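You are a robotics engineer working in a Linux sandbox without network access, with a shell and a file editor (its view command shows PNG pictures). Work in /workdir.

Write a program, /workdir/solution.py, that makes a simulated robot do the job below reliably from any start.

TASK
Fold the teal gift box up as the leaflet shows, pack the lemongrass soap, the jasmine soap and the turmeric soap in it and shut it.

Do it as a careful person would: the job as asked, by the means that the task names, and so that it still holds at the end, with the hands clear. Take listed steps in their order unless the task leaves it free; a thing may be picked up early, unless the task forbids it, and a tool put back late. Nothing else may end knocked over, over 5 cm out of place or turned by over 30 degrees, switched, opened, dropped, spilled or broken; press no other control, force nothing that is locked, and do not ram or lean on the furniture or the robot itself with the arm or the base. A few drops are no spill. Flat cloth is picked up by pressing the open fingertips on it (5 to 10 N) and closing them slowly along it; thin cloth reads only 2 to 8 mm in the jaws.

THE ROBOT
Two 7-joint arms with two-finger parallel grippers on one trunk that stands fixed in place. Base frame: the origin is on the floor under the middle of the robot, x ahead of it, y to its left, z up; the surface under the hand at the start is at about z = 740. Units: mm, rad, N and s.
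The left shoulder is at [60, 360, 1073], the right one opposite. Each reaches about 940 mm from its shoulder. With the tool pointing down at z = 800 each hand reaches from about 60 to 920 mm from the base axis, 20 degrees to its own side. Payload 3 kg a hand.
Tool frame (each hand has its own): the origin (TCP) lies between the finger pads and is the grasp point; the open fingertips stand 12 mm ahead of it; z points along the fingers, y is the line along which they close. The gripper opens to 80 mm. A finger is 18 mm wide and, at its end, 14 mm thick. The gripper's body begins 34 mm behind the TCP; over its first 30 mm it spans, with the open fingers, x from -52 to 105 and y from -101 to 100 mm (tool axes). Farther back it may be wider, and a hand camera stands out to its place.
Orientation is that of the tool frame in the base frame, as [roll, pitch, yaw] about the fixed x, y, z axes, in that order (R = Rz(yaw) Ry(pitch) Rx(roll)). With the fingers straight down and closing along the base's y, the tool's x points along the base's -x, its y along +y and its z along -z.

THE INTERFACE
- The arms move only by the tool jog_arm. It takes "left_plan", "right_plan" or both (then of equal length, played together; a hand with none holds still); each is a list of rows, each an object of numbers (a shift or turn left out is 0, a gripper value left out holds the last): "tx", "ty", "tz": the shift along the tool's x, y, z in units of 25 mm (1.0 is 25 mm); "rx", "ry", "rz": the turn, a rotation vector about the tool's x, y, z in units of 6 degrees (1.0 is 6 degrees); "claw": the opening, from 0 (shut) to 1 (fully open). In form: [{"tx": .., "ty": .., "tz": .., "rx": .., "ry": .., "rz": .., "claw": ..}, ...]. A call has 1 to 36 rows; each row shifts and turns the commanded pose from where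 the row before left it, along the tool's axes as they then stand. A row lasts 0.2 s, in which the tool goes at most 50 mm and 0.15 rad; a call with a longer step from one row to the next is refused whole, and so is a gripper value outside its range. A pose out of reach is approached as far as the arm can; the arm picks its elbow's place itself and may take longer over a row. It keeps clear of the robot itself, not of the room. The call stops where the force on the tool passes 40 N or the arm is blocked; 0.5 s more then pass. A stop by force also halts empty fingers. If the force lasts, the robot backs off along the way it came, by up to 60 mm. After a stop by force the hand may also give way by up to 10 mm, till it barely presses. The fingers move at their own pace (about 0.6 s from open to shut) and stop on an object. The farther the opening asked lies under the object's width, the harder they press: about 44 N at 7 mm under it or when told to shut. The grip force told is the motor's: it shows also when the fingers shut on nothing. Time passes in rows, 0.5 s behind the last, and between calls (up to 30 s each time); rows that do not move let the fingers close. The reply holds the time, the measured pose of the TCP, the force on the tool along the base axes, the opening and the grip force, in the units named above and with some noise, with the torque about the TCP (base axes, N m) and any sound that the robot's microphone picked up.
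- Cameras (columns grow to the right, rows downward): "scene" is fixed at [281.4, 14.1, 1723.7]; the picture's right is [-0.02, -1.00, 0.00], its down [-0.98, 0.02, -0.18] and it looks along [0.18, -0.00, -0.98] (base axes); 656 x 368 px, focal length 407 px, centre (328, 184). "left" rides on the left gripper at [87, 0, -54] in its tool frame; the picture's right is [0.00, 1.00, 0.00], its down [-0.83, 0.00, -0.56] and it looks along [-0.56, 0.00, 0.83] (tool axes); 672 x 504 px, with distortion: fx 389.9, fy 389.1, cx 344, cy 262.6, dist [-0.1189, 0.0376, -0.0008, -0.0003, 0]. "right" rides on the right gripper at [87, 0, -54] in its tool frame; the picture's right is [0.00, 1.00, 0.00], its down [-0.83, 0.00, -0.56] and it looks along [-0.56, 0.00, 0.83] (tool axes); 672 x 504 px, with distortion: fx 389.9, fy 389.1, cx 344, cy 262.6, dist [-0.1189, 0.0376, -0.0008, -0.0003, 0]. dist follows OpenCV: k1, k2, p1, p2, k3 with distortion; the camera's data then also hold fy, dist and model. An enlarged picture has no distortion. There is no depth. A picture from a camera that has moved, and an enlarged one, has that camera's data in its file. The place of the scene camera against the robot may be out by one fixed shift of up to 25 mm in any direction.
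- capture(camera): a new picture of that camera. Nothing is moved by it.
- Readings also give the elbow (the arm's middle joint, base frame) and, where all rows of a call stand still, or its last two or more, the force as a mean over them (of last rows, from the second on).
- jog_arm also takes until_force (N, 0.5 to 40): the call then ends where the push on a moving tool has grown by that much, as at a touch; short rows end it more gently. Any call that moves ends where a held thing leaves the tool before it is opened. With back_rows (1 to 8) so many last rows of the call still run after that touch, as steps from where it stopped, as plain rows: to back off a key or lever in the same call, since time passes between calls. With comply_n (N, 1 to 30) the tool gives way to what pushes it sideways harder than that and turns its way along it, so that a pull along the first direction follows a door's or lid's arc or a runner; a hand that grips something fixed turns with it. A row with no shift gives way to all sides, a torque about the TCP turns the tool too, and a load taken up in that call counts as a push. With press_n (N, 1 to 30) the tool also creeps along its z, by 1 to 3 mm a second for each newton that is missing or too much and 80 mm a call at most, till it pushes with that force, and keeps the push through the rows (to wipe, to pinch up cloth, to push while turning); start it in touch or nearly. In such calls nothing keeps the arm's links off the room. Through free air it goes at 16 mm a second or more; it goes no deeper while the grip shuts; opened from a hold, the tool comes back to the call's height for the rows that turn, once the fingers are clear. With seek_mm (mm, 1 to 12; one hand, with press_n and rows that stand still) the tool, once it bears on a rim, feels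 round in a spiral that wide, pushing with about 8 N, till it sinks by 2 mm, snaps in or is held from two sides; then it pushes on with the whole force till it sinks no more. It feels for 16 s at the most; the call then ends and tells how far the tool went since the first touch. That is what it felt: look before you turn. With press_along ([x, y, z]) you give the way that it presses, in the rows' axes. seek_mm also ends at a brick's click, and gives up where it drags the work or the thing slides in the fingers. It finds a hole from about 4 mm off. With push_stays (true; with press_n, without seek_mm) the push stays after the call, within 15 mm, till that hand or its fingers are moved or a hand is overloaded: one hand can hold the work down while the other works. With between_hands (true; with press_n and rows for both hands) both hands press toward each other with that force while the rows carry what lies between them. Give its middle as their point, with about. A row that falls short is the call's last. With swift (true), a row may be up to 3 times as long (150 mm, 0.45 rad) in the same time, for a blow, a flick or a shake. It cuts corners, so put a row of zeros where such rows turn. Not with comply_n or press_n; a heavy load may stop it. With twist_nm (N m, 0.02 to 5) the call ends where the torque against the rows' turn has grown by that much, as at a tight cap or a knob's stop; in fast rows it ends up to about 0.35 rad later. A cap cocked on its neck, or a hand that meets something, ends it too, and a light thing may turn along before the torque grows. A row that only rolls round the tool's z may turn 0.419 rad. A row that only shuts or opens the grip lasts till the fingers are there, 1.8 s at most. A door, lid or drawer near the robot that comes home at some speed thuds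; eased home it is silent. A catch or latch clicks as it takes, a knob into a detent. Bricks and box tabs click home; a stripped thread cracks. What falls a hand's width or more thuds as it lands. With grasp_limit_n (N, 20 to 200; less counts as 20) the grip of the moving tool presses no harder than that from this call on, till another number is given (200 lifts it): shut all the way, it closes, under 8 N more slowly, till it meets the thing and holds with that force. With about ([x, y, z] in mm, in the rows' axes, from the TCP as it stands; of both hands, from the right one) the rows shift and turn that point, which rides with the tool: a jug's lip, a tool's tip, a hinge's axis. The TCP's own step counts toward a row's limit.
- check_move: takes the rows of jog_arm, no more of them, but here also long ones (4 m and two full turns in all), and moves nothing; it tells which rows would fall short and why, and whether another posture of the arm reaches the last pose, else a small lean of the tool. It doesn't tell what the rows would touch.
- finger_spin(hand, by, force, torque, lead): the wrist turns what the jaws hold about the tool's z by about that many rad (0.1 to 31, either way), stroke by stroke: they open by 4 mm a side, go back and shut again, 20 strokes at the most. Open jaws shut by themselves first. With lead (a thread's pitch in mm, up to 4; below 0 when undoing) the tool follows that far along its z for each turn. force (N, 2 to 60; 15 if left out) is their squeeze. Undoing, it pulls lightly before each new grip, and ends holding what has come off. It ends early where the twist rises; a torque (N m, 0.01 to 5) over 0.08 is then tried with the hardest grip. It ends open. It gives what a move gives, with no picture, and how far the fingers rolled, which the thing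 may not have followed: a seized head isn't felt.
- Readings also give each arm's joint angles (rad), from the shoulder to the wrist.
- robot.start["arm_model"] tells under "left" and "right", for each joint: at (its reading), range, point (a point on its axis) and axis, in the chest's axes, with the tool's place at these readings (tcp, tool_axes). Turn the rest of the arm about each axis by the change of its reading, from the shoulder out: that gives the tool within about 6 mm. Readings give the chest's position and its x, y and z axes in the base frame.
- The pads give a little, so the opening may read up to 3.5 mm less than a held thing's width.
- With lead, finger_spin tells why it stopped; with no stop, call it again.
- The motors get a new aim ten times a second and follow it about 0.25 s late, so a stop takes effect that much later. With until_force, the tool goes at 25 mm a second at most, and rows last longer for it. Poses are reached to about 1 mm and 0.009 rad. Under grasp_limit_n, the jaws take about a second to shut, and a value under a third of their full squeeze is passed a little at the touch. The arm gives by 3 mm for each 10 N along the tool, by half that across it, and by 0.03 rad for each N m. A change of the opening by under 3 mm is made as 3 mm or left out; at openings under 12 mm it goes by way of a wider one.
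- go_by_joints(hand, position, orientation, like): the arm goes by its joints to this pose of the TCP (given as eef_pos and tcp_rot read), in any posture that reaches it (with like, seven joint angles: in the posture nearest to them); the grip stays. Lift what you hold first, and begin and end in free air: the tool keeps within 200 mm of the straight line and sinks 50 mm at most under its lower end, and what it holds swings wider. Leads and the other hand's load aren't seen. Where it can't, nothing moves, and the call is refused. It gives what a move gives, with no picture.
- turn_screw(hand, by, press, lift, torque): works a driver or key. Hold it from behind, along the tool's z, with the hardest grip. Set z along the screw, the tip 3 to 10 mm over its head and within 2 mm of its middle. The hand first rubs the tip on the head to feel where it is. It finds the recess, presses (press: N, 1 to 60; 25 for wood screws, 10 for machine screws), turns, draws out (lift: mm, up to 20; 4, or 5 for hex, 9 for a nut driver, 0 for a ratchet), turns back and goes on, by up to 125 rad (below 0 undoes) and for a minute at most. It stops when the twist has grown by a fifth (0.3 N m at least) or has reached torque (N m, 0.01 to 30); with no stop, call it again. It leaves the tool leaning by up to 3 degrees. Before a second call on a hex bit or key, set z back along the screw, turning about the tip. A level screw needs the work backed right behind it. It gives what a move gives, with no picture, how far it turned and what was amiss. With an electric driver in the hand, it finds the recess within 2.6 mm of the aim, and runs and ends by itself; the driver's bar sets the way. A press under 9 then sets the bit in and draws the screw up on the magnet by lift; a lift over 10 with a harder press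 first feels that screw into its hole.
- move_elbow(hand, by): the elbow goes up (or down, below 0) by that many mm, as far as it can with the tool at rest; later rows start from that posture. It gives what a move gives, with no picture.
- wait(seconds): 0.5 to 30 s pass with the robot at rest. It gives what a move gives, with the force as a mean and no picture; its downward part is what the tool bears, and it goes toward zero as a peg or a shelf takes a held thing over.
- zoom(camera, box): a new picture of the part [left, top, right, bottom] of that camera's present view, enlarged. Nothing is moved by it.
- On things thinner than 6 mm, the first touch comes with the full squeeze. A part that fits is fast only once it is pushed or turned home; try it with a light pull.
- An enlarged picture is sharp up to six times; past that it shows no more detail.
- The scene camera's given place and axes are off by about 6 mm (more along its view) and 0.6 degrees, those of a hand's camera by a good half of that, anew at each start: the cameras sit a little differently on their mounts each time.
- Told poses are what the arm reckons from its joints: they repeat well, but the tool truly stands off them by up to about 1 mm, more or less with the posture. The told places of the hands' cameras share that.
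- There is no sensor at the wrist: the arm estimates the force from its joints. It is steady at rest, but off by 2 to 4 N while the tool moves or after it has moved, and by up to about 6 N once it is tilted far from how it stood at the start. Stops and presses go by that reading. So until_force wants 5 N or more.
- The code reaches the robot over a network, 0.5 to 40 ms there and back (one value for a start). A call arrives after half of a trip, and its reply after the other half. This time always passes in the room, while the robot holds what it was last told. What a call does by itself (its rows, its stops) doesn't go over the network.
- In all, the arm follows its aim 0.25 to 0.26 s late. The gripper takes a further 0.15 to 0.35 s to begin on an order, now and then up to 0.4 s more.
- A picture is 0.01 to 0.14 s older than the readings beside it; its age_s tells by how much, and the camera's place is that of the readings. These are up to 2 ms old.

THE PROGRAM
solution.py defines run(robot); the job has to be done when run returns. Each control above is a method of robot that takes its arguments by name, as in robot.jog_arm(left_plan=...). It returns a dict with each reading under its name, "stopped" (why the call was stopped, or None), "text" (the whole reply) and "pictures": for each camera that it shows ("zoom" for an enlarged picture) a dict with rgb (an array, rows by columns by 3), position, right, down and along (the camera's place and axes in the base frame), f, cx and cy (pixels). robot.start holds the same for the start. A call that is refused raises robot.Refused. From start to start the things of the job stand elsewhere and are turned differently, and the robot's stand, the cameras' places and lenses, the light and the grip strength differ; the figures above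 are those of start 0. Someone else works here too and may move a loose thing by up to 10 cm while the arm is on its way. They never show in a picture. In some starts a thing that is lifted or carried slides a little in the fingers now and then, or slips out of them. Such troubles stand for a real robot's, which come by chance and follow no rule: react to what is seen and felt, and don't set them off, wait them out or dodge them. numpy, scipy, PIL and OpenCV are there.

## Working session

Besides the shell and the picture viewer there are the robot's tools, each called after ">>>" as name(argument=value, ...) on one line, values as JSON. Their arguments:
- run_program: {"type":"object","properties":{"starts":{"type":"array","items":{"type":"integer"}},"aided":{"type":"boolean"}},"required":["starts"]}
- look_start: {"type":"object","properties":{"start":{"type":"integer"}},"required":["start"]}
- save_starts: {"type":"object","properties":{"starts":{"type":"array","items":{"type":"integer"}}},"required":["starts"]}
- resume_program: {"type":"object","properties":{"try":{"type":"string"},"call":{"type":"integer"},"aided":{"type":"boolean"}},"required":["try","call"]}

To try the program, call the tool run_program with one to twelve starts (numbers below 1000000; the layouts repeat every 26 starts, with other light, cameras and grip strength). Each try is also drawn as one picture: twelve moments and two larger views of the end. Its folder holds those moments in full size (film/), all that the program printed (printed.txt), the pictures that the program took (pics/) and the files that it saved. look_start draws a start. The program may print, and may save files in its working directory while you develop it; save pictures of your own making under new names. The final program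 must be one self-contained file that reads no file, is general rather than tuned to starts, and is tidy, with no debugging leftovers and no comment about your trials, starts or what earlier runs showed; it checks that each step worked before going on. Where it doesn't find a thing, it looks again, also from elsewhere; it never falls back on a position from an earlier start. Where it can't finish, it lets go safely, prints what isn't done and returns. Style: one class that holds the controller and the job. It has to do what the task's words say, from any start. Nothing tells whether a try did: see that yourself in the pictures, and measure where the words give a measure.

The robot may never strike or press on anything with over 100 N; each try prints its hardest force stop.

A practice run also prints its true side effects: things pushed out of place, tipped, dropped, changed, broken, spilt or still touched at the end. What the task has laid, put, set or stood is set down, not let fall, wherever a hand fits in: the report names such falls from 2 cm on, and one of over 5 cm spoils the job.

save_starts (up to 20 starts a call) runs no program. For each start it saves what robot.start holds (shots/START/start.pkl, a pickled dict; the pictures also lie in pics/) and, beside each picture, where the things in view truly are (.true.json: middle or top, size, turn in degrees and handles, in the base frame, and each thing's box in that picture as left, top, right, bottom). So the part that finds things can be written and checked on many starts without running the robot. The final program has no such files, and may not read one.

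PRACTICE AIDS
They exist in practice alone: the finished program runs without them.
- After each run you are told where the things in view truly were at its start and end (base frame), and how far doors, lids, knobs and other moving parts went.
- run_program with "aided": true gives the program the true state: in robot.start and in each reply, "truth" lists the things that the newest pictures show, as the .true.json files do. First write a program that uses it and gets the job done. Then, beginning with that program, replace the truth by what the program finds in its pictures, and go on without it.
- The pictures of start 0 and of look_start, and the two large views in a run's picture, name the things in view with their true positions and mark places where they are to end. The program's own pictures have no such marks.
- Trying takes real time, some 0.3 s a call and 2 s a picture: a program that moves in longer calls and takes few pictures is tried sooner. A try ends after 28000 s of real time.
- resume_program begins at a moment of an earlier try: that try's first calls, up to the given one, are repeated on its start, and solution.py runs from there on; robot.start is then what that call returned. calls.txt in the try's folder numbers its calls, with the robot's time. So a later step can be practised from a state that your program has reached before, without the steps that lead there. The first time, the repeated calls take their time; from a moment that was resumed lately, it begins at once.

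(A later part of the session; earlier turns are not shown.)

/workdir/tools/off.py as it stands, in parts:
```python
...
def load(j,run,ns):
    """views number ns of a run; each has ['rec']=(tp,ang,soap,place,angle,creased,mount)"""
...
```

```bash
cd /workdir; sed -n 560,706p runs/069_start31/log.txt | cut -c1-230; cat runs/069_start31/printed.txt
```

```text
556 1265s stand_by:289<settle:903 R[30.2 -125.1 180.3]a-90 F[-4 -1 0] w80/0 s42y521 err[0.4 -0.2 0.1] 
   fit [557, 558] True [(68, 71), (297, 298)] [354.5 1.3 -0.3] err[0.2 -0.0 0.0] sp[0.6 0.6] LBE81/86 WT76/88 BW48/47
559 1267s stand_back:293<grasp:745 R[30.2 -125.5 270.2]a-90 F[1 -3 -2] w80/0 s48y549 err[0.2 -0.1 0.2] 
560 1271s set_elbow:274<stand_back:295 L[29.9 124.9 180.1]a90 F[2 2 -0] w80/0 s42y521 R[30.2 -125.7 270.1]a-90 F[2 -0 -2] w80/0 s-0y384 err[0.2 -0.1 0.2] 
561 1274s stand_back:296<grasp:745 R[129.5 -260.2 400.2]a-90 F[1 -2 -0] w80/0 s2y378 err[0.2 -0.1 0.2] 
562 1276s rise:219<set_elbow:262 L[29.8 125.5 270.6]a90 F[2 1 -0] w80/0 s47y551 err[0.2 -0.1 0.2] 
563 1280s set_elbow:274<grasp:747 L[29.7 124.9 269.8]a90 F[4 2 0] w80/0 s-0y385 R[129.9 -260.3 400.1]a-90 F[0 -0 0] w80/0 s2y378 err[0.2 -0.1 0.2] 
564 1281s grasp:748<place_soap:1101 L[29.8 124.9 269.6]a121 F[2 3 -0] w80/0 s-2y376 err[0.2 -0.1 0.2] 
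565 1283s approach:224<grasp:749 L[29.5 342.0 130.3]a121 F[2 1 -0] w80/0 s4y381 err[0.2 -0.1 0.2] 
566 1285s approach:229<grasp:749 L[29.6 342.1 99.9]a121 F[2 3 0] w80/0 s2y371 err[0.2 -0.1 0.2] 
   soap lemongrass [567] True [387.4 342.9 31.8] err[-0.6 -0.1 0.8] z12
568 1286s grasp:762<place_soap:1101 L[31.5 341.7 38.1]a122 F[2 2 2] w80/0 s-1y338 err[0.2 -0.1 0.2] 
569 1289s grasp:763<place_soap:1101 L[31.5 341.9 12.7]a122 F[4 2 -0] w80/0 s0y339 err[0.2 -0.1 0.2] 
570 1291s grasp:764<place_soap:1101 L[31.4 342.0 12.7]a122 F[3 2 0] w68/30 s0y339 err[0.2 -0.1 0.2] 
571 1294s carry:771<place_soap:1111 L[20.4 170.3 61.0]a90 F[3 3 -2] w68/30 s-0y297 err[0.2 -0.1 0.2] 
   fit [572, 573] True [(3, 3), (87, 91)] [354.2 0.5 -0.3] err[-0.1 -0.9 0.2] sp[0.6 0.6] LBE81/86 WT76/88 BW49/47
574 1295s carry:771<place_soap:1113 L[7.6 87.2 60.4]a90 F[3 2 1] w17/0 s-0y266 err[-0.1 -0.9 0.2]  !! ['stopped in row 4 (left hand): the held thing left the tool; the commanded pose is now the measured one'] STOP stopped in row 4
575 1297s let_go:314<pack:1127 R[130.2 -259.5 420.2]a-90 F[0 -3 -3] w80/0 s2y379 err[-0.1 -0.9 0.2] 
576 1302s let_go:314<pack:1127 L[7.1 87.3 179.0]a90 F[3 1 -0] w80/0 s0y344 err[-0.1 -0.9 0.2] 
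   LET GO
577 1304s approach:224<stand_by:286 R[30.0 -124.3 179.6]a-90 F[0 -3 -1] w80/0 s-0y348 err[-0.1 -0.8 0.0] 
578 1306s rise:219<set_elbow:262 R[30.3 -124.7 269.5]a-90 F[1 -1 -3] w80/0 s-1y383 err[-0.1 -0.9 0.2] 
579 1310s set_elbow:274<stand_by:287 L[7.2 87.2 179.4]a90 F[3 2 1] w80/0 s0y344 R[30.8 -124.5 269.6]a-90 F[1 -1 -2] w80/0 s47y547 err[-0.1 -0.9 0.2] 
580 1311s stand_by:289<settle:903 R[30.3 -124.6 179.8]a-90 F[0 -0 2] w80/0 s42y518 err[-0.1 -0.8 0.0] 
581 1312s approach:224<stand_by:286 L[29.5 125.6 179.7]a90 F[2 2 0] w80/0 s1y353 err[-0.1 -0.8 0.0] 
582 1314s rise:219<set_elbow:262 L[29.3 125.4 269.9]a90 F[3 1 -1] w80/0 s1y391 err[-0.2 -0.9 0.1] 
583 1318s set_elbow:274<stand_by:287 L[29.4 125.2 269.8]a90 F[2 2 1] w80/0 s47y549 R[30.7 -124.5 180.1]a-90 F[1 -0 0] w80/0 s42y519 err[-0.2 -0.9 0.1] 
584 1319s stand_by:289<settle:903 L[29.4 125.7 180.4]a90 F[3 3 1] w80/0 s42y522 err[-0.1 -0.8 0.0] 
   fit [585, 586] True [(62, 63), (291, 292)] [354.6 1.3 -0.3] err[0.2 0.0 -0.0] sp[0.6 0.7] LBE81/86 WT75/88 BW48/47
   CLUTTERED
587 1322s stand_back:293<overview:566 L[29.2 124.9 269.9]a90 F[3 2 -1] w80/0 s48y551 R[30.3 -125.8 270.3]a-90 F[-1 -2 -5] w80/0 s47y549 err[0.2 0.0 -0.0] 
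588 1326s set_elbow:274<stand_back:295 L[28.5 124.5 270.2]a90 F[3 2 0] w80/0 s-0y384 R[30.2 -125.3 269.8]a-90 F[0 -0 -4] w80/0 s47y548 err[0.2 0.0 -0.0] 
589 1331s set_elbow:274<stand_back:295 L[28.6 124.4 270.2]a90 F[3 3 -0] w80/0 s-0y384 R[30.0 -125.3 269.6]a-90 F[-1 -1 -2] w80/0 s-0y382 err[0.2 0.0 -0.0] 
590 1334s stand_back:296<overview:566 L[193.8 380.1 399.8]a90 F[3 2 -1] w80/0 s4y376 R[197.9 -380.5 400.1]a-90 F[0 -0 -1] w80/0 s4y376 err[0.6 0.3 -0.3] 
593 1336s stand_back:296<overview:566 L[194.2 199.9 399.7]a90 F[1 1 -1] w80/0 s0y339 R[196.9 -200.0 400.4]a-90 F[1 -2 -1] w80/0 s0y338 err[0.2 0.0 -0.0] 
   fit [591, 592, 594, 595] True [(30, 31), (247, 251)] [354.8 1.0 -0.2] err[0.5 -0.4 0.1] sp[0.2 0.3] LBE81/86 WT75/88 BW48/47
   soap lemongrass [591, 592, 594, 595] False 
   soap jasmine [591, 592, 594, 595] True [490.1 361.0 61.2] err[-0.9 -0.0 0.2] z12
   soap turmeric [591, 592, 594, 595] True [492.4 -296.9 162.2] err[1.4 0.1 1.2] z12
596 1340s stand_back:296<overview:566 L[74.3 379.4 399.7]a90 F[4 1 -1] w80/0 s10y418 R[77.2 -380.6 400.1]a-90 F[1 -1 -1] w80/0 s10y418 err[0.8 -0.0 -0.2] 
599 1342s stand_back:296<overview:566 L[74.4 198.5 400.3]a90 F[2 2 -1] w80/0 s-1y382 R[75.7 -199.9 400.5]a-90 F[-1 -2 -1] w80/0 s-1y382 err[0.5 -0.4 0.1] 
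   fit [597, 598, 600, 601] True [(53, 55), (524, 532)] [354.6 1.2 -0.2] err[0.3 -0.1 0.1] sp[-0.1 0.3] LBE81/86 WT73/88 BW48/47
   soap lemongrass [597, 598, 600, 601] True [368.7 129.1 -179.0] err[-0.3 -1.9 1.0] z12
   soap jasmine [597, 598, 600, 601] True [490.1 362.0 61.8] err[-0.9 1.0 0.8] z12
   soap turmeric [597, 598, 600, 601] True [492.3 -296.4 161.7] err[1.3 0.6 0.7] z12
602 1346s stand_back:296<grasp:745 R[128.9 -260.1 400.9]a-90 F[1 -2 -0] w80/0 s2y378 err[0.2 -0.1 0.1] 
603 1349s grasp:748<park:791 L[74.9 198.1 399.9]a1 F[2 2 -1] w80/0 s12y439 err[0.2 -0.1 0.1] 
604 1352s approach:224<grasp:749 L[14.0 126.7 130.2]a1 F[4 4 -0] w80/0 s1y335 err[0.3 -0.2 0.2] 
605 1353s approach:229<grasp:749 L[14.4 127.0 99.8]a1 F[2 2 -0] w80/0 s-0y308 err[0.3 -0.2 0.2] 
   soap lemongrass [606] True [367.6 131.7 -0.3] err[-1.4 0.7 -0.3] z12
607 1355s grasp:762<park:791 L[12.8 129.5 38.0]a-0 F[2 2 1] w80/0 s-2y253 err[0.3 -0.2 0.2] 
608 1358s grasp:763<park:791 L[13.1 129.2 6.3]a-0 F[3 2 -1] w80/0 s-2y234 err[0.3 -0.2 0.2] 
609 1363s grasp:764<park:791 L[13.2 129.3 6.3]a-0 F[3 2 -1] w46/30 s-2y233 err[0.2 -10.7 0.0] 
610 1366s carry:771<park:805 L[35.6 277.8 37.7]a-0 F[2 2 -2] w46/30 s-2y309 err[-22.1 -159.3 0.1] 
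611 1369s lower:776<put:782 L[35.7 277.8 6.3]a-0 F[3 2 2] w46/30 s-0y302 err[-22.1 -159.3 0.1]  !! ["stopped in row 12 (left hand): the force on the tool changed by as much as was asked; the commanded pose now lies on the row's li
612 1371s put:784<park:806 L[35.7 277.8 6.3]a-0 F[3 2 2] w80/0 s-0y302 err[-22.1 -159.3 0.1] 
613 1373s rise:219<put:786 L[35.4 277.4 49.7]a-0 F[3 1 -1] w80/0 s-2y318 err[-22.1 -159.3 0.1] 
614 1375s rise:219<put:787 L[35.3 277.9 130.6]a-0 F[3 2 -2] w80/0 s4y381 err[-22.1 -159.3 0.1] 
615 1377s approach:224<stand_by:286 R[29.3 -124.6 180.9]a-90 F[2 -4 -0] w80/0 s-0y348 err[-22.1 -159.3 0.1] 
616 1378s rise:219<set_elbow:262 R[29.9 -124.1 270.7]a-90 F[0 -3 -3] w80/0 s-1y382 err[-22.1 -159.3 0.1] 
617 1383s set_elbow:274<stand_by:287 L[35.2 278.6 130.1]a-0 F[4 3 -1] w80/0 s4y380 R[30.8 -124.8 270.5]a-90 F[-1 1 -3] w80/0 s47y549 err[-22.1 -159.3 0.1] 
618 1384s stand_by:289<settle:903 R[29.7 -124.1 180.5]a-90 F[-1 -2 -1] w80/0 s42y520 err[-22.1 -159.3 0.1] 
619 1388s approach:224<stand_by:286 L[30.2 125.7 180.3]a90 F[3 2 -0] w80/0 s-2y341 err[-21.9 -159.3 0.2] 
620 1390s rise:219<set_elbow:262 L[29.2 125.7 270.6]a90 F[2 2 -2] w80/0 s-4y371 err[-21.9 -159.3 0.2] 
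621 1394s set_elbow:274<stand_by:287 L[29.6 124.9 269.8]a90 F[2 4 -1] w80/0 s47y549 R[30.1 -124.4 180.3]a-90 F[-1 -1 0] w80/0 s42y520 err[-21.9 -159.3 0.2] 
622 1395s stand_by:289<settle:903 L[29.5 125.7 180.1]a90 F[2 2 -0] w80/0 s42y520 err[-21.9 -159.3 0.2] 
   fit [623, 624] False [(2, 154), (15, 328)] [354.6 1.2 -0.2] err[-21.9 -159.3 0.2] sp[-0.1 0.3] LBE81/86 WT73/88 BW48/47
   fit [623, 624] True [(22, 22), (178, 179)] [377.5 159.8 -0.1] err[-0.2 -0.6 0.4] sp[0.6 0.3] WT72/88 BW48/47
625 1399s stand_back:293<overview:566 L[7.8 -33.6 270.2]a90 F[2 2 -0] w80/0 s47y550 R[6.4 -283.0 270.1]a-90 F[1 -1 0] w80/0 s47y549 err[-0.2 -0.6 0.4] 
626 1403s set_elbow:274<stand_back:295 L[8.1 -33.8 269.8]a90 F[4 2 -0] w80/0 s-0y384 R[6.4 -282.9 270.2]a-90 F[2 -2 -2] w80/0 s47y549 err[-0.2 -0.6 0.4] 
627 1408s set_elbow:274<stand_back:295 L[8.1 -33.8 269.7]a90 F[3 2 0] w80/0 s-0y383 R[6.2 -283.1 269.9]a-90 F[1 -2 -1] w80/0 s-0y384 err[-0.2 -0.6 0.4] 
628 1410s stand_back:296<overview:566 L[172.4 220.4 399.7]a90 F[2 0 -2] w80/0 s4y377 R[173.2 -539.6 400.2]a-90 F[0 1 -0] w80/0 s4y377 err[-0.5 -0.2 -0.1] 
631 1413s stand_back:296<overview:566 L[172.3 40.4 400.3]a90 F[2 1 0] w80/0 s0y338 R[173.0 -359.4 400.2]a-90 F[0 -1 -1] w80/0 s0y338 err[-0.2 -0.5 0.2] 
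   fit [629, 630, 632, 633] True [(28, 29), (285, 290)] [377.9 159.6 0.1] err[0.3 -0.7 0.4] sp[-0.2 0.1] LS93/90 WT72/88 BW48/47
   soap lemongrass [629, 630, 632, 633] True [389.5 279.6 1.3] err[-2.5 -0.4 1.3] z12
   soap jasmine [629, 630, 632, 633] True [489.6 361.2 61.4] err[-1.4 0.2 0.4] z12
   soap turmeric [629, 630, 632, 633] True [492.5 -296.5 161.9] err[1.5 0.5 0.9] z12
634 1416s stand_back:296<grasp:745 R[105.1 -420.1 399.7]a-90 F[1 -1 0] w80/0 s2y378 err[0.3 -0.7 0.4] 
635 1419s grasp:748<park:791 L[171.8 40.2 400.4]a1 F[2 3 -3] w80/0 s2y356 err[0.3 -0.7 0.4] 
636 1422s approach:224<grasp:749 L[11.3 118.8 130.3]a1 F[3 2 1] w80/0 s3y377 err[0.3 -0.7 0.4] 
637 1423s approach:229<grasp:749 L[11.6 119.1 99.8]a1 F[3 1 -0] w80/0 s2y359 err[0.3 -0.7 0.4] 
   soap lemongrass [638] True [390.4 281.0 0.2] err[-1.6 1.0 0.2] z12
639 1425s grasp:762<park:791 L[12.4 120.3 38.1]a0 F[2 1 0] w80/0 s-2y313 err[0.3 -0.7 0.4] 
640 1427s grasp:763<park:791 L[13.3 120.3 6.4]a0 F[1 2 0] w80/0 s-0y306 err[0.3 -0.7 0.4] 
641 1433s grasp:764<park:791 L[13.3 120.4 6.5]a0 F[1 2 -0] w46/31 s-0y306 err[-0.8 -1.7 -0.4] 
642 1436s carry:771<park:805 L[13.8 279.3 38.4]a0 F[2 1 -2] w46/30 s-1y378 err[-3.1 -161.0 -0.6] 
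643 1440s lower:776<put:782 L[14.2 279.7 6.4]a0 F[4 2 3] w46/30 s-0y404 err[-1.6 -161.5 -0.0] BW53
644 1441s put:784<park:806 L[14.1 279.6 5.4]a0 F[4 2 1] w80/0 s-0y404 err[-1.1 -161.0 -0.6] BW50
645 1443s rise:219<put:786 L[13.1 279.8 50.0]a0 F[1 2 -2] w80/0 s0y391 err[-1.1 -161.0 -0.6] 
646 1445s rise:219<put:787 L[12.9 279.5 130.4]a0 F[4 1 -2] w80/0 s-1y356 err[-1.1 -161.0 -0.6] 
647 1449s approach:224<drag_box:875 L[-57.2 -1.2 170.0]a90 F[3 2 -0] w26/0 s-25y285 err[-1.5 -161.0 -0.7] 
648 1450s approach:229<drag_box:875 L[-57.3 -0.6 89.9]a90 F[2 3 0] w26/0 s-8y285 err[-1.5 -161.0 -0.7] 
   fit [649, 650] False [(0, 60), (16, 204)] [377.9 159.6 0.1] err[-1.5 -161.0 -0.7] sp[-0.2 0.1] LS93/90 WT72/88 BW48/50
651 1453s let_go:314<settle:909 R[104.7 -419.8 420.0]a-90 F[1 0 -2] w80/0 s2y378 err[-1.5 -161.0 -0.7] 
652 1457s let_go:314<settle:909 L[-57.3 -0.9 179.7]a90 F[3 1 -2] w80/0 s-26y286 err[-1.5 -161.0 -0.7] 
   LET GO
653 1458s stand_back:293<overview:566 L[-58.0 -0.6 270.4]a90 F[2 2 -0] w80/0 s-34y297 R[104.7 -419.8 420.1]a-90 F[3 -2 -1] w80/0 s2y378 err[-1.5 -161.0 -0.7] 
654 1460s set_elbow:274<stand_back:295 L[-57.4 -0.9 270.1]a90 F[3 3 1] w80/0 s-0y435 R[104.8 -419.9 420.1]a-90 F[0 -1 -1] w80/0 s2y378 err[-1.5 -161.0 -0.7] 
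655 1463s stand_back:296<overview:566 L[172.4 220.1 399.2]a90 F[2 2 -1] w80/0 s4y379 R[171.6 -539.4 399.7]a-90 F[1 0 -1] w80/0 s4y376 err[-0.9 -161.0 -0.5] 
658 1465s stand_back:296<overview:566 L[171.9 39.5 400.2]a90 F[4 2 -0] w80/0 s0y339 R[171.5 -358.7 400.4]a-90 F[2 -1 -2] w80/0 s0y338 err[-1.7 -160.9 -0.7] 
   fit [656, 657, 659, 660] False [(1, 123), (37, 362)] [377.9 159.6 0.1] err[-1.7 -160.9 -0.7] sp[-0.2 0.1] LS93/90 WT72/88 BW48/50
   fit [656, 657, 659, 660] True [(24, 24), (237, 239)] [377.0 320.6 0.7] err[-0.4 0.1 -0.1] sp[-0.0 0.5] LS93/90 WT72/88 BW51/50
   soap lemongrass [656, 657, 659, 660] True [390.5 441.1 1.7] err[-2.5 0.1 1.7] z12
   soap jasmine [656, 657, 659, 660] True [963.8 219.3 122.9] err[469.8 -141.7 59.9] z12
   soap turmeric [656, 657, 659, 660] True [492.6 -296.9 161.2] err[1.6 0.1 0.2] z12
661 1470s stand_back:296<grasp:745 R[98.3 -581.2 400.0]a-90 F[2 -4 -0] w80/0 s3y383 err[-0.4 0.1 -0.1] 
662 1473s grasp:748<park:791 L[171.3 -123.3 400.1]a182 F[3 3 -1] w80/0 s1y351 err[-0.4 0.1 -0.1] 
663 1476s approach:224<grasp:749 L[14.3 120.2 130.4]a182 F[3 1 -1] w80/0 s6y395 err[-0.3 -0.0 0.1] 
664 1477s approach:229<grasp:749 L[14.5 120.5 100.4]a182 F[3 1 0] w80/0 s3y390 err[-0.3 -0.0 0.1] 
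   soap lemongrass [665] True [392.4 440.4 -179.3] err[-0.6 -0.6 0.7] z12
666 1479s grasp:762<park:791 L[17.2 120.1 38.4]a181 F[1 2 1] w80/0 s-3y363 err[-0.3 -0.0 0.1] 
667 1482s grasp:763<park:791 L[17.0 119.8 6.3]a181 F[3 3 0] w80/0 s-1y370 err[-0.3 -0.0 0.1] 
668 1488s grasp:764<park:791 L[17.0 120.0 6.3]a181 F[2 3 2] w46/30 s-1y370 err[-0.7 -1.5 -0.2] 
669 1490s carry:771<park:805 L[16.9 179.4 37.7]a181 F[1 2 -0] w46/30 s-4y381 err[-0.4 -61.0 -0.0] BW47
670 1493s lower:776<put:782 L[16.7 179.3 6.5]a181 F[2 2 6] w46/30 s-2y396 err[0.0 -60.8 0.1] 
671 1494s put:784<park:806 L[16.6 179.2 5.3]a181 F[2 3 2] w80/0 s-2y396 err[1.2 -60.8 0.4] 
672 1497s rise:219<put:786 L[16.6 179.1 49.9]a181 F[2 2 -1] w80/0 s-4y381 err[1.2 -60.8 0.4] 
673 1498s rise:219<put:787 L[16.4 179.6 131.2]a181 F[4 2 0] w80/0 s6y403 err[1.2 -60.8 0.4] 
674 1499s stand_back:296<grasp:745 R[98.6 -580.9 400.1]a-90 F[2 -1 -0] w80/0 s3y382 err[1.2 -60.8 0.4] 
675 1500s rise:219<grasp:746 L[16.7 179.4 150.5]a181 F[2 2 -3] w80/0 s9y408 err[1.2 -60.8 0.4] 
676 1502s grasp:748<park:791 L[16.8 179.4 150.5]a123 F[1 2 -1] w80/0 s12y424 err[1.2 -60.8 0.4] 
677 1507s approach:224<grasp:749 L[483.2 -64.8 128.9]a123 F[3 3 -3] w80/0 s-22y301 err[2.0 -60.4 0.7]  !! ['stopped in row 17 (left hand): the force on the tool passed its limit at 89 N (the readings are from after the stop); the 
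678 1509s let_go:314<settle:909 R[98.6 -581.4 420.0]a-90 F[1 -0 -1] w80/0 s3y383 err[2.0 -60.4 0.7] 
679 1512s let_go:314<settle:909 L[478.0 -64.0 181.8]a122 F[2 2 -2] w80/0 s-21y310 err[2.0 -60.4 0.7] 
   LET GO
680 1513s stand_back:293<overview:566 L[477.1 -62.7 193.6]a122 F[3 2 -1] w80/0 s161y319 R[98.6 -581.4 420.0]a-90 F[-0 -0 -6] w80/0 s3y383 err[2.0 -60.4 0.7] 
681 1515s let_go:314<settle:909 R[98.7 -581.5 440.2]a-90 F[-0 -1 -2] w80/0 s3y383 err[2.0 -60.4 0.7] 
682 1517s let_go:314<settle:909 L[474.9 -62.7 213.3]a122 F[4 1 -3] w80/0 s179y320 err[2.0 -60.4 0.7] 
   LET GO
683 1518s stand_back:293<overview:566 L[474.9 -62.7 213.3]a122 F[4 1 -3] w80/0 s179y320 R[98.7 -581.5 440.1]a-90 F[1 -3 -1] w80/0 s3y383 err[2.0 -60.4 0.7] 
684 1520s let_go:314<settle:909 R[98.1 -581.0 459.8]a-90 F[1 -1 -2] w80/0 s3y382 err[2.0 -60.4 0.7] 
685 1522s let_go:314<settle:909 L[472.5 -62.4 230.8]a122 F[2 2 -1] w80/0 s177y320 err[2.0 -60.4 0.7] 
686 1522s let_go:319<settle:909 L[472.6 -62.5 230.7]a122 F[2 2 -2] w80/0 s177y320 err[2.0 -60.4 0.7] 
687 1524s let_go:314<settle:909 L[471.0 -61.9 248.7]a122 F[2 2 -2] w80/0 s179y321 err[2.0 -60.4 0.7] 
688 1525s let_go:319<settle:909 L[471.0 -62.0 248.6]a122 F[2 2 -1] w80/0 s179y321 err[2.0 -60.4 0.7] 
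689 1526s let_go:314<settle:909 L[469.4 -61.8 259.4]a122 F[2 1 -1] w80/0 s180y321 err[2.0 -60.4 0.7] 
690 1527s let_go:319<settle:909 L[469.2 -61.9 259.9]a122 F[2 1 -0] w80/0 s180y321 err[2.0 -60.4 0.7] 
   LET GO
691 1529s let_go:314<run:1239 R[98.8 -580.9 479.8]a-90 F[-1 -2 0] w80/0 s3y381 err[2.0 -60.4 0.7] 
692 1531s let_go:314<run:1239 L[466.9 -61.5 270.6]a122 F[1 2 0] w80/0 s180y321 err[2.0 -60.4 0.7] 
693 1531s let_go:319<run:1239 L[467.7 -61.1 270.8]a122 F[1 1 -0] w80/0 s-180y321 err[2.0 -60.4 0.7] 
694 1533s let_go:314<run:1239 L[465.1 -60.4 281.7]a122 F[1 3 -0] w80/0 s-168y321 err[2.0 -60.4 0.7] 
695 1534s let_go:319<run:1239 L[465.1 -60.5 281.8]a122 F[1 3 -0] w80/0 s-168y321 err[2.0 -60.4 0.7] 
696 1535s let_go:314<run:1239 L[463.6 -60.9 289.6]a122 F[3 2 -1] w80/0 s-179y321 err[2.0 -60.4 0.7] 
697 1536s let_go:319<run:1239 L[463.4 -60.9 289.6]a122 F[3 3 -1] w80/0 s-179y321 err[2.0 -60.4 0.7] 
   LET GO
=== end
While arranging things: stopped in row 16 (left hand): the force on the tool passed its limit at 40 N (the readings are from after the stop); the commanded pose is now the measured one
Trying again: stopped in row 9 (left hand): the force on the tool passed its limit at 40 N (the readings are from after the stop); the commanded pose is now the measured one
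Trying again: stopped in row 13 (right hand): the force on the tool changed by as much as was asked; the commanded pose now lies on the row's line, as far along as the tool got
Trying again: the lemongrass soap is not in the fingers
Trying again: a soap has slipped or met something
While arranging things: the box has moved
While arranging things: stopped in row 17 (left hand): the force on the tool passed its limit at 89 N (the readings are from after the stop); the commanded pose is now the measured one
While arranging things: a pose is out of reach
While arranging things: a pose is out of reach
Giving up: the box cannot be brought to where it is worked on. Not done: pack the lemongrass soap; pack the jasmine soap; pack the turmeric soap; shut the lid
697 calls LFE90 LS90 RFE90 WT88 LBE86 IW91 FW89 RS90 BW47 RBE86 LID0 RW90 FL53 LW94
```

View /workdir/runs/069_start31/film.png

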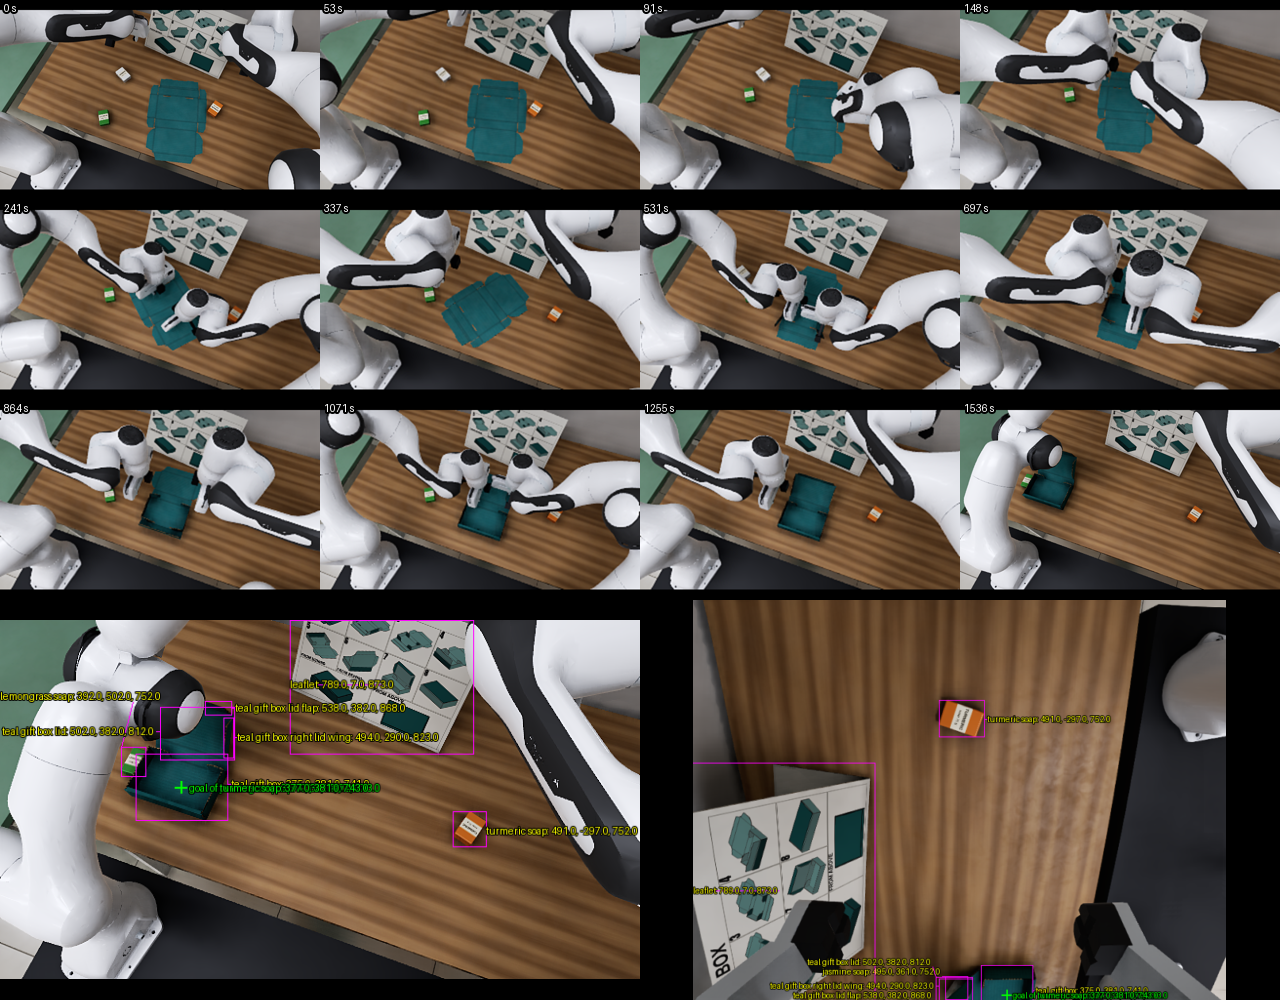

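```bash
cd /workdir; for s in 39 45 31 34; do echo "--- $s"; grep -n "table edge" runs/069_start$s/log.txt | head -3; awk '/=== 10/{f=1} /=== 11/{f=0} f' runs/069_start$s/log.txt | cut -c1-200 | head -24; done
```

```text
--- 39
5:   table edge 240.0 room 712.0 708.0 708.0
22:   table edge 244.0 room 708.0 704.0 704.0
=== 10 fold the flap (call 358)
359 794s approach:224<hold:923 L[124.7 51.0 109.8]a90 F[1 -0 1] w80/0 s45y452 err[0.0 -1.1 -0.0] 
360 796s approach:229<hold:923 L[124.4 50.2 74.3]a90 F[2 -2 1] w80/0 s45y444 err[0.0 -1.1 -0.0] 
   fit [361, 362] True [(148, 151), (154, 163)] [396.6 0.5 -0.2] err[0.4 -0.9 -0.1] sp[-0.5 0.2] WT80/89 RW92/94
363 801s land:236<hold:925 L[124.9 50.4 3.9]a90 F[-3 5 24] w80/0 s45y428 err[0.2 -0.9 -0.1] 
364 803s approach:224<lift_edge:939 R[261.5 -26.0 74.0]a-90 F[-1 -1 -1] w0/20 s47y373 err[0.2 -0.9 -0.1] 
365 805s approach:229<lift_edge:939 R[263.0 -23.7 17.2]a-90 F[-0 -0 -1] w10/2 s47y364 err[-0.1 -1.0 -0.1]  !! ['stopped in row 5 (right hand): the force on the tool passed its limit at 40 N (the readi
366 810s let_go:314<crease:1078 R[263.5 -23.5 179.7]a-90 F[-1 0 -2] w80/0 s46y381 err[0.2 -1.2 0.0] 
367 815s let_go:314<crease:1078 L[125.4 50.8 179.3]a90 F[1 -2 -1] w80/0 s44y459 err[0.2 -0.9 -0.1] 
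   LET GO
368 817s stand_back:293<overview:566 L[126.3 51.6 270.0]a90 F[2 -1 -1] w80/0 s45y468 R[264.7 -25.2 269.3]a-90 F[-1 -0 -1] w80/0 s45y377 err[0.2 -0.9 -0.1] 
369 820s set_elbow:274<stand_back:295 L[125.0 51.4 270.0]a90 F[2 -1 -0] w80/0 s0y309 R[264.3 -24.4 269.5]a-90 F[-1 -1 0] w80/0 s44y377 err[0.2 -0.9 -0.1] 
REFUSED go_by_joints set_elbow:274<stand_back:295 it found no way there; nothing moved
370 824s stand_back:296<overview:566 L[151.1 381.3 400.3]a90 F[1 -0 2] w80/0 s3y372 R[156.3 -381.4 399.2]a-90 F[-2 -1 -3] w80/0 s44y537 err[0.6 -0.5 -0.2] 
373 828s set_elbow:274<stand_back:295 L[151.4 381.2 400.1]a90 F[-0 0 2] w80/0 s3y372 R[154.6 -379.6 399.9]a-90 F[0 -2 -1] w80/0 s-0y359 err[0.6 -0.5 -0.2] 
374 831s stand_back:296<overview:566 L[152.9 200.0 400.4]a90 F[-0 2 1] w80/0 s-0y337 R[154.2 -199.8 400.4]a-90 F[0 -1 -1] w80/0 s-1y333 err[0.3 -1.0 -0.0] 
   fit [371, 372, 375, 376] True [(313, 322), (565, 590)] [396.5 0.7 -0.3] err[0.2 -0.7 -0.1] sp[0.1 -0.1] WT79/89 RW95/94
   read FL 0/0.0
   fit [371, 372, 375, 376] True [(316, 326), (559, 587)] [396.6 0.8 -0.3] err[0.3 -0.7 -0.1] sp[0.1 -0.1] WT78/89 FL-0/0
   soap lemongrass [371, 372, 375, 376] True [538.3 380.6 172.1] err[0.3 -0.4 -0.9] z12
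   soap jasmine [371, 372, 375, 376] True [397.3 420.3 122.2] err[-0.7 0.3 2.2] z12
   soap turmeric [371, 372, 375, 376] True [539.8 -280.9 -1.1] err[-0.2 -0.9 -0.1] z12
377 836s approach:224<stand_by:286 L[29.2 125.5 179.9]a90 F[2 -0 1] w80/0 s-0y332 err[0.2 -0.7 -0.1] 
378 838s rise:219<set_elbow:262 L[29.6 125.9 270.3]a90 F[1 -1 -0] w80/0 s-1y359 err[0.2 -0.7 -0.1] 
--- 45
4:   table edge 240.0 room 712.0 708.0 704.0
21:   table edge 244.0 room 716.0 712.0 704.0
29:   table edge 244.0 room 716.0 708.0 704.0
=== 10 fold the flap (call 349)
350 773s approach:224<hold:923 L[124.2 50.3 109.1]a90 F[0 0 2] w80/0 s46y451 err[0.5 -1.3 0.3] 
351 775s approach:229<hold:923 L[124.9 50.3 74.5]a90 F[0 -0 2] w80/0 s46y446 err[0.5 -1.3 0.3] 
   fit [352, 353] True [(116, 117), (163, 168)] [404.8 0.1 -0.3] err[0.5 -1.2 0.2] sp[-0.7 0.6] WT79/88 RW92/94
354 780s land:236<hold:925 L[125.3 50.5 3.8]a90 F[-4 5 22] w80/0 s47y432 err[0.5 -1.2 0.2] 
355 782s approach:224<lift_edge:939 R[262.6 -27.0 74.8]a-90 F[-2 -1 1] w0/34 s48y372 err[0.5 -1.0 0.1] 
356 784s approach:229<lift_edge:939 R[263.7 -24.7 22.8]a-90 F[-2 -0 -2] w0/0 s46y362 err[0.4 -0.6 0.0]  !! ['stopped in row 5 (right hand): the force on the tool passed its limit at 40 N (the readings
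357 789s let_go:314<crease:1078 R[264.7 -25.4 180.1]a-90 F[-1 -0 -1] w80/0 s46y377 err[0.2 -0.7 0.1] 
358 794s let_go:314<crease:1078 L[125.3 51.5 179.9]a90 F[1 -1 -0] w80/0 s46y461 err[0.3 -0.7 0.1] 
   LET GO
359 796s stand_back:293<overview:566 L[125.4 52.2 269.7]a90 F[-0 1 0] w80/0 s46y469 R[265.5 -25.4 270.0]a-90 F[1 -0 1] w80/0 s44y372 err[0.3 -0.7 0.1] 
360 799s set_elbow:274<stand_back:295 L[125.6 50.1 270.0]a90 F[-0 -0 0] w80/0 s0y306 R[265.4 -25.5 269.8]a-90 F[1 -3 2] w80/0 s44y372 err[0.3 -0.7 0.1] 
REFUSED go_by_joints set_elbow:274<stand_back:295 it found no way there; nothing moved
361 802s stand_back:296<overview:566 L[142.7 381.2 400.1]a90 F[0 -2 1] w80/0 s4y376 R[148.9 -379.6 400.6]a-90 F[-0 -1 -1] w80/0 s43y534 err[0.8 -0.9 -0.3] 
364 806s set_elbow:274<stand_back:295 L[142.8 380.7 400.0]a90 F[-0 -1 0] w80/0 s4y375 R[147.8 -379.3 399.9]a-90 F[1 -0 -0] w80/0 s-0y359 err[0.8 -0.9 -0.3] 
365 808s stand_back:296<overview:566 L[143.6 199.7 400.3]a90 F[-1 1 -1] w80/0 s0y337 R[146.5 -199.1 400.3]a-90 F[0 -3 -1] w80/0 s-1y333 err[0.3 -0.7 0.0] 
   fit [362, 363, 366, 367] True [(319, 324), (592, 612)] [405.2 -0.1 -0.3] err[0.7 -0.9 0.0] sp[-1.0 0.9] WT78/88 RW97/94
   read FL 0/0.0
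   fit [362, 363, 366, 367] True [(319, 335), (584, 609)] [405.2 -0.2 -0.3] err[0.7 -1.0 0.1] sp[-1.0 0.8] LS87/90 WT77/88 LW98/94 RW97/94 FL0/0
   soap lemongrass [362, 363, 366, 367] True [396.9 279.2 150.6] err[-1.1 -0.8 -0.4] z12
   soap jasmine [362, 363, 366, 367] True [538.1 278.4 173.5] err[-0.9 -0.6 -0.5] z12
   soap turmeric [362, 363, 366, 367] True [400.2 -320.1 75.3] err[1.2 -1.1 0.3] z12
368 813s approach:224<stand_by:286 L[28.8 125.9 179.8]a90 F[1 -2 2] w80/0 s-0y329 err[0.7 -0.9 0.1] 
369 815s rise:219<set_elbow:262 L[28.7 125.2 270.6]a90 F[1 -1 -1] w80/0 s-0y357 err[0.7 -0.9 0.1] 
--- 31
5:   table edge 200.0 room 668.0 656.0 656.0
22:   table edge 192.0 room 672.0 656.0 656.0
96:   table edge 196.0 room 668.0 656.0 656.0
=== 10 fold the flap (call 482)
483 1084s approach:224<hold:923 L[124.5 49.9 109.1]a90 F[2 1 1] w80/0 s42y449 err[1.2 -0.6 0.2] 
484 1086s approach:229<hold:923 L[124.8 50.0 74.2]a90 F[2 3 0] w80/0 s41y439 err[1.2 -0.6 0.2] 
   fit [485, 486] True [(113, 117), (144, 151)] [355.5 0.6 0.1] err[0.8 -0.2 0.1] sp[0.6 0.7] RBE88/85 WT80/88 RW92/95
487 1092s land:236<hold:925 L[125.0 51.0 3.8]a90 F[-1 7 24] w80/0 s41y422 err[0.9 -0.1 -0.0] LBE88
488 1094s approach:224<lift_edge:939 R[262.5 -26.1 75.0]a-90 F[-2 -3 -1] w0/23 s44y379 err[1.0 -0.2 0.0] 
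489 1095s approach:229<lift_edge:939 R[261.6 -26.0 11.2]a-90 F[-1 -1 0] w0/24 s44y370 err[1.0 -0.2 0.0] 
490 1098s land:236<lift_edge:940 R[262.3 -26.1 0.7]a-90 F[-2 -1 4] w0/23 s44y368 err[1.0 -0.2 0.0] 
491 1100s lift_edge:943<fold_up:970 R[255.9 -26.7 0.7]a-90 F[8 -3 3] w0/24 s44y369 err[1.0 -0.2 0.0] 
492 1103s lift_edge:951<fold_up:970 R[251.6 -28.6 14.5]a-90 F[8 -5 -6] w0/23 s43y373 err[2.1 -1.0 0.7] FL24
493 1104s fold_up:971<fold_flap:1057 R[261.0 -25.5 2.5]a-90 F[-3 -0 3] w0/23 s45y367 err[2.1 -1.0 0.7] FL6
494 1109s fold_up:972<fold_flap:1057 R[222.2 -25.7 23.6]a-90 F[7 -1 3] w0/23 s44y380 err[2.3 -1.1 0.8] FL95
495 1112s fold_up:973<fold_flap:1057 L[124.3 50.0 3.6]a89 F[-2 5 24] w80/0 s41y422 R[222.0 -25.7 23.6]a-90 F[6 -1 3] w0/23 s44y380 err[2.3 -1.1 0.9] 
496 1114s fold_up:974<fold_flap:1057 R[250.3 -26.1 59.0]a-90 F[-1 -2 -3] w0/23 s45y381 err[2.3 -1.1 0.9] FL53
497 1117s approach:224<stand_by:286 R[29.4 -125.6 179.9]a-90 F[2 0 -1] w80/0 s38y508 err[2.3 -1.0 0.9] 
498 1121s approach:224<stand_by:286 L[30.8 126.4 179.7]a90 F[3 2 -2] w80/0 s39y512 err[1.7 -0.8 0.7] LBE86
   fit [499, 500] True [(106, 110), (285, 290)] [355.3 1.2 -0.3] err[1.5 -0.2 0.3] sp[0.5 0.3] LBE79/86 RBE88/85 FW86/89 WT80/88 RW92/95
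   read FL 54/52.6
   fit [499, 500] True [(109, 116), (286, 287)] [354.9 1.1 -0.3] err[1.1 -0.3 0.3] sp[0.5 0.3] LBE79/86 WT79/88 RW92/95 FL50/53
--- 34
5:   table edge 292.0 room 748.0 748.0 696.0
22:   table edge 292.0 room 752.0 752.0 696.0
=== 10 fold the flap (call 389)
390 859s approach:224<hold:923 L[124.7 50.4 108.7]a90 F[0 2 2] w80/0 s49y449 err[1.4 0.3 0.1] 
391 861s approach:229<hold:923 L[124.9 50.0 74.2]a90 F[0 -1 1] w80/0 s48y442 err[1.4 0.3 0.1] 
   fit [392, 393] True [(177, 177), (159, 166)] [440.5 -0.5 -0.4] err[1.1 0.2 0.0] sp[0.4 0.6] WT80/85 RW94/95
394 866s land:236<hold:925 L[125.3 50.4 3.8]a90 F[-4 3 20] w80/0 s49y430 err[1.1 0.1 -0.1] LBE88
395 868s approach:224<lift_edge:939 R[261.6 -25.1 74.6]a-90 F[-1 -1 1] w0/20 s50y357 err[1.1 0.1 -0.1] 
396 870s approach:229<lift_edge:939 R[262.1 -26.3 10.7]a-90 F[-0 0 0] w0/20 s49y347 err[1.1 0.1 -0.1] 
397 873s land:236<lift_edge:940 R[262.2 -25.5 1.0]a-90 F[0 1 4] w0/20 s49y345 err[1.1 0.1 -0.1] 
398 875s lift_edge:943<fold_up:970 R[256.0 -26.7 1.0]a-90 F[11 1 1] w0/20 s50y351 err[1.1 0.2 0.0] 
399 877s lift_edge:951<fold_up:970 R[250.9 -28.8 15.6]a-91 F[8 -0 -4] w0/20 s49y357 err[2.2 -0.5 0.7] FL27
400 879s fold_up:971<fold_flap:1057 R[260.8 -25.9 3.2]a-90 F[-2 -1 8] w0/20 s50y345 err[2.2 -0.5 0.7] FL8
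401 884s fold_up:972<fold_flap:1057 R[222.4 -26.6 24.0]a-90 F[5 -1 5] w0/20 s50y367 err[2.8 -0.7 0.9] FL95
402 886s fold_up:973<fold_flap:1057 L[124.1 49.4 3.7]a89 F[-5 2 23] w80/0 s49y430 R[222.0 -26.6 23.9]a-90 F[4 -1 6] w0/20 s50y367 err[2.6 -0.7 0.8] 
403 888s fold_up:974<fold_flap:1057 R[250.0 -25.9 59.7]a-90 F[1 -1 -1] w0/21 s50y356 err[2.3 -0.7 0.8] FL53
404 893s approach:224<stand_by:286 R[31.2 -125.0 179.7]a-90 F[-1 0 1] w79/0 s41y495 err[2.2 -0.7 0.8] 
405 896s approach:224<stand_by:286 L[29.2 126.4 179.5]a90 F[2 -2 0] w80/0 s42y499 err[1.8 -0.7 0.4] LBE86
   fit [406, 407] True [(228, 232), (290, 294)] [440.8 0.6 -0.8] err[2.1 0.4 0.0] sp[0.4 0.9] WT79/85 RW94/95
   read FL 51/52.8
   fit [406, 407] True [(230, 231), (293, 296)] [440.2 0.6 -0.8] err[1.6 0.4 0.0] sp[0.4 0.9] WT78/85 FL49/53
```

```bash
cd /workdir; ls shots | head -40; cat > /tmp/l1.py <<'E'
import json,glob,numpy as np
for d in sorted(glob.glob('/workdir/shots/*'),key=lambda s:int(s.split('/')[-1])):
    T={}
    for f in glob.glob(d+'/**/*.true.json',recursive=True):
        j=json.load(open(f)); 
        for t in (j if isinstance(j,list) else j.get('things',j.get('truth',[]))): T[t['name']]=t
    L=T.get('leaflet'); 
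    print(d.split('/')[-1], 'leaf',L and (np.round(L['centre']).tolist(),L.get('yaw'),L.get('size')), [np.round(np.array(t['centre'][:2])-(L['centre'][0] if L else 0,0)).tolist() for n,t in T.items() if 'soap' in n and 'goal' not in n])
E
./py /tmp/l1.py; grep -l "carry.*held thing" runs/*/log.txt; ls runs | tail -50 | tr '\n' ' '
```

```text
0
1
10
11
12
13
14
15
16
17
18
19
2
20
21
22
23
24
25
3
4
5
6
7
8
9
0 leaf None [[513.0, 276.0], [374.0, 290.0], [471.0, -196.0]]
1 leaf None [[382.0, 108.0], [631.0, 248.0], [620.0, -338.0]]
2 leaf None [[378.0, 214.0], [608.0, 71.0], [564.0, -378.0]]
3 leaf ([799.0, 70.0, 873.0], -90.0, [420.0, 193.0, 265.0]) [[-410.0, 320.0], [-252.0, 276.0], [-455.0, -287.0]]
4 leaf ([894.0, -121.0, 873.0], -89.0, [420.0, 193.0, 265.0]) [[-398.0, 284.0], [-261.0, 313.0], [-336.0, -288.0]]
5 leaf ([777.0, 6.0, 873.0], -99.0, [420.0, 193.0, 265.0]) [[-497.0, 259.0], [-263.0, 263.0], [-289.0, -206.0]]
6 leaf None [[296.0, 347.0], [401.0, 323.0], [407.0, -227.0]]
7 leaf None [[544.0, 174.0], [449.0, -439.0]]
8 leaf None [[549.0, 249.0], [368.0, 118.0], [680.0, -288.0]]
9 leaf None [[552.0, 245.0], [662.0, 285.0], [599.0, -249.0]]
10 leaf None [[622.0, 115.0], [404.0, -482.0]]
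11 leaf None [[522.0, 87.0], [415.0, 214.0], [339.0, -400.0]]
12 leaf None [[485.0, 247.0], [645.0, 323.0], [412.0, -336.0]]
13 leaf ([802.0, 16.0, 873.0], -92.0, [420.0, 193.0, 265.0]) [[-230.0, 351.0], [-440.0, 428.0], [-251.0, -146.0]]
14 leaf ([765.0, 110.0, 873.0], -77.0, [420.0, 193.0, 265.0]) [[-460.0, 237.0], [-340.0, 207.0], [-313.0, -254.0]]
15 leaf ([759.0, 90.0, 873.0], -87.0, [420.0, 193.0, 265.0]) [[-340.0, 272.0], [-191.0, 270.0], [-314.0, -225.0]]
16 leaf ([891.0, -106.0, 873.0], -91.0, [420.0, 193.0, 265.0]) [[-383.0, 238.0], [-220.0, 235.0], [-325.0, -230.0]]
17 leaf None [[464.0, 238.0], [617.0, 192.0], [590.0, -236.0]]
18 leaf ([814.0, -15.0, 873.0], -91.0, [420.0, 193.0, 265.0]) [[-221.0, 157.0], [-343.0, 240.0], [-338.0, -271.0]]
19 leaf ([804.0, -170.0, 873.0], -92.0, [420.0, 193.0, 265.0]) [[-439.0, 200.0], [-225.0, 105.0], [-457.0, -315.0]]
20 leaf ([835.0, -151.0, 873.0], -91.0, [420.0, 193.0, 265.0]) [[-206.0, 75.0], [-328.0, 219.0], [-222.0, -371.0]]
21 leaf None [[706.0, 102.0], [465.0, 70.0], [452.0, -456.0]]
22 leaf ([786.0, 66.0, 873.0], -90.0, [420.0, 193.0, 265.0]) [[-418.0, 156.0], [-288.0, 189.0], [-528.0, -241.0]]
23 leaf ([737.0, -106.0, 873.0], -100.0, [420.0, 193.0, 265.0]) [[-351.0, 365.0], [-240.0, 265.0], [-269.0, -222.0]]
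24 leaf ([872.0, -81.0, 873.0], -89.0, [420.0, 193.0, 265.0]) [[-352.0, 193.0], [-494.0, 224.0], [-193.0, -290.0]]
25 leaf None [[693.0, 177.0], [658.0, 277.0], [687.0, -366.0]]
runs/062_start8/log.txt
runs/063_start0/log.txt
runs/066_start0/log.txt
runs/066_start22/log.txt
runs/069_start31/log.txt
039_start12 040_start12 041_start12 042_start12 043_start12 044_start12 045_start12 046_start12 047_start12 048_start12 049_start12 050_start12 051_start12 052_start12 053_start12 054_start12 055_start12 056_start12 057_start0 057_start10 057_start22 058_start0 059_start0 060_start0 061_start0 062_start10 062_start22 062_start25 062_start5 062_start8 063_start0 063_start10 063_start5 064_start10 065_start10 066_start0 066_start22 066_start5 067_start22 067_start24 067_start5 067_start6 068_start11 068_start22 068_start5 068_start7 069_start31 069_start34 069_start39 069_start45 
```

```bash
cd /workdir; grep -h " grasp:.* w[3-7][0-9]/[23][0-9]" runs/06*/log.txt | grep -o "w[0-9]*/[0-9]*" | sort | uniq -c | sort -k2; grep -c . runs/069_start31/calls.txt; sed -n 570,571p runs/069_start31/calls.txt | cut -c1-400; grep -h "carry.*held thing" runs/*/log.txt | cut -c1-110; cat tools/dry.py | head -80
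```

```text
      2 w44/21
      2 w44/25
      8 w44/26
      4 w44/28
      9 w44/29
      6 w44/30
      6 w44/31
      2 w44/32
      2 w44/33
      2 w46/30
      1 w46/31
      6 w67/29
      3 w67/30
      1 w68/20
      5 w68/21
      2 w68/22
      4 w68/25
      8 w68/26
      3 w68/27
      6 w68/28
      3 w68/29
      5 w68/30
     13 w68/31
      1 w70/30
697
570 1290.7 s jog_arm
571 1293.7 s jog_arm
56 96s carry:729<park:763 L[33.3 -290.6 38.2]a173 F[-1 -2 -1] w9/0 s1y280 err[-0.1 1.0 -0.5]  !! ['stopped in 
53 78s carry:730<park:764 R[100.5 -250.2 36.2]a-98 F[-0 -1 1] w38/0 s-8y236 err[-0.6 0.0 -0.1]  !! ['stopped i
325 735s carry:740<place_soap:1078 L[117.1 258.2 44.4]a144 F[0 0 2] w34/0 s1y325 err[0.2 -0.2 0.1]  !! ['stopp
384 903s carry:740<place_soap:1078 L[4.9 208.1 45.2]a98 F[-1 0 -0] w0/21 s3y331 err[0.7 -1.1 0.3]  !! ['stoppe
574 1295s carry:771<place_soap:1113 L[7.6 87.2 60.4]a90 F[3 2 1] w17/0 s-0y266 err[-0.1 -0.9 0.2]  !! ['stoppe
"""dry run: ideal arms, no vision; checks row limits and hand clearance"""
from off import *
import dev as D
from scipy.spatial.transform import Rotation as Rot
class Dry(Fake):
    Refused=type('Refused',(Exception,),{})
    def __init__(s,k):
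        super().__init__(k); s.r=dict(s.start,stopped=None,text='heard: click, click'); s.worst={}; s.rows=0; s.calls=0
    def jog_arm(s,**kw):
        P={h:kw[h+'_plan'] for h in J.SIDE if h+'_plan' in kw}; n=len(next(iter(P.values()))); assert 1<=n<=36 and all(len(p)==n for p in P.values()); s.rows+=n; s.calls+=1
        f=sys._getframe(1)
        while f.f_code.co_name in('move','go','approach','rise','land','carry','together','lift_edge','hold'): f=f.f_back
        tag=f'{f.f_code.co_name}:{f.f_lineno}'
        for i in range(n):
            S=[]
            for h in J.SIDE:
                R=Rot.from_euler('xyz',s.r[h+'_tcp_rot']).as_matrix(); p=np.array(s.r[h+'_eef_pos'],float)
                if h in P:
                    d=P[h][i]; t=25*np.array([d.get(k,0) for k in('tx','ty','tz')]); w=np.radians(6*np.array([d.get(k,0) for k in('rx','ry','rz')]))
                    assert np.linalg.norm(t)<=50 and np.linalg.norm(w)<=.15,(tag,t,w)
                    p=p+R@t; R=R@Rot.from_rotvec(w).as_matrix(); s.r[h+'_eef_pos']=p; s.r[h+'_tcp_rot']=Rot.from_matrix(R).as_euler('xyz')
                    if 'claw' in d:
                        s.r[h+'_grip_width']=80*d['claw']; s.r[h+'_grasp_force']=0
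                        if d['claw']==0 and tag.startswith('push_tabs'): s.r[h+'_grip_width']=9
                        if d['claw']==0 and tag.startswith('grasp'): s.r[h+'_grip_width']=f.f_locals['span']; s.r[h+'_grasp_force']=20
                S.append((p+12.4*R[:,2]-[0,0,740],R,s.r[h+'_grip_width']))
            if np.linalg.norm(S[0][0]-S[1][0])<300:
                g=D.hand_gap(*S)
                if g[0]<s.worst.get(tag,(12,))[0]: s.worst[tag]=(round(g[0]),g[1])
        return dict(s.r)
    def wait(s,seconds): return dict(s.r)
    def go_by_joints(s,**k): return dict(s.r)
k=int(sys.argv[1]); R=Dry(k); G=J.GiftBoxJob
G.look=lambda s,h:None; G.fit_box=lambda s,*a,**k:True; G.cluttered=lambda s,v:False; G.find_soap=lambda s,*a:True; G.set_elbow=lambda *a:0; G.find_table=lambda *a:0; G.find_box=lambda *a:True; G.lies_packed=lambda *a:True
def rc(s,v,S): s.creased+=[n for n in S[0] if n not in s.creased]
G.read_creases=rc
j=G(R); j.place=np.array(P[str(k)] if isinstance(P,dict) else P[k],float); j.front_edge=float(sys.argv[2]); ys=np.arange(-620,621,4.); j.far_edge=(ys,np.where(abs(ys)<210,j.front_edge+460,950))
for n,t in truth(k).items():
    if 'soap' in n: j.soaps[n.split()[0]]=np.array([*t['centre'][:2],t['yaw']-90.])
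for n in ('park','slide_box'):
    def w(s,a,f=getattr(G,n),n=n): f(s,a); print(n,a if n=='park' else a.round(),s.soaps[a].round() if n=='park' else '')
    setattr(G,n,w)
j.run(); print(R.rows,R.calls,R.worst)
```

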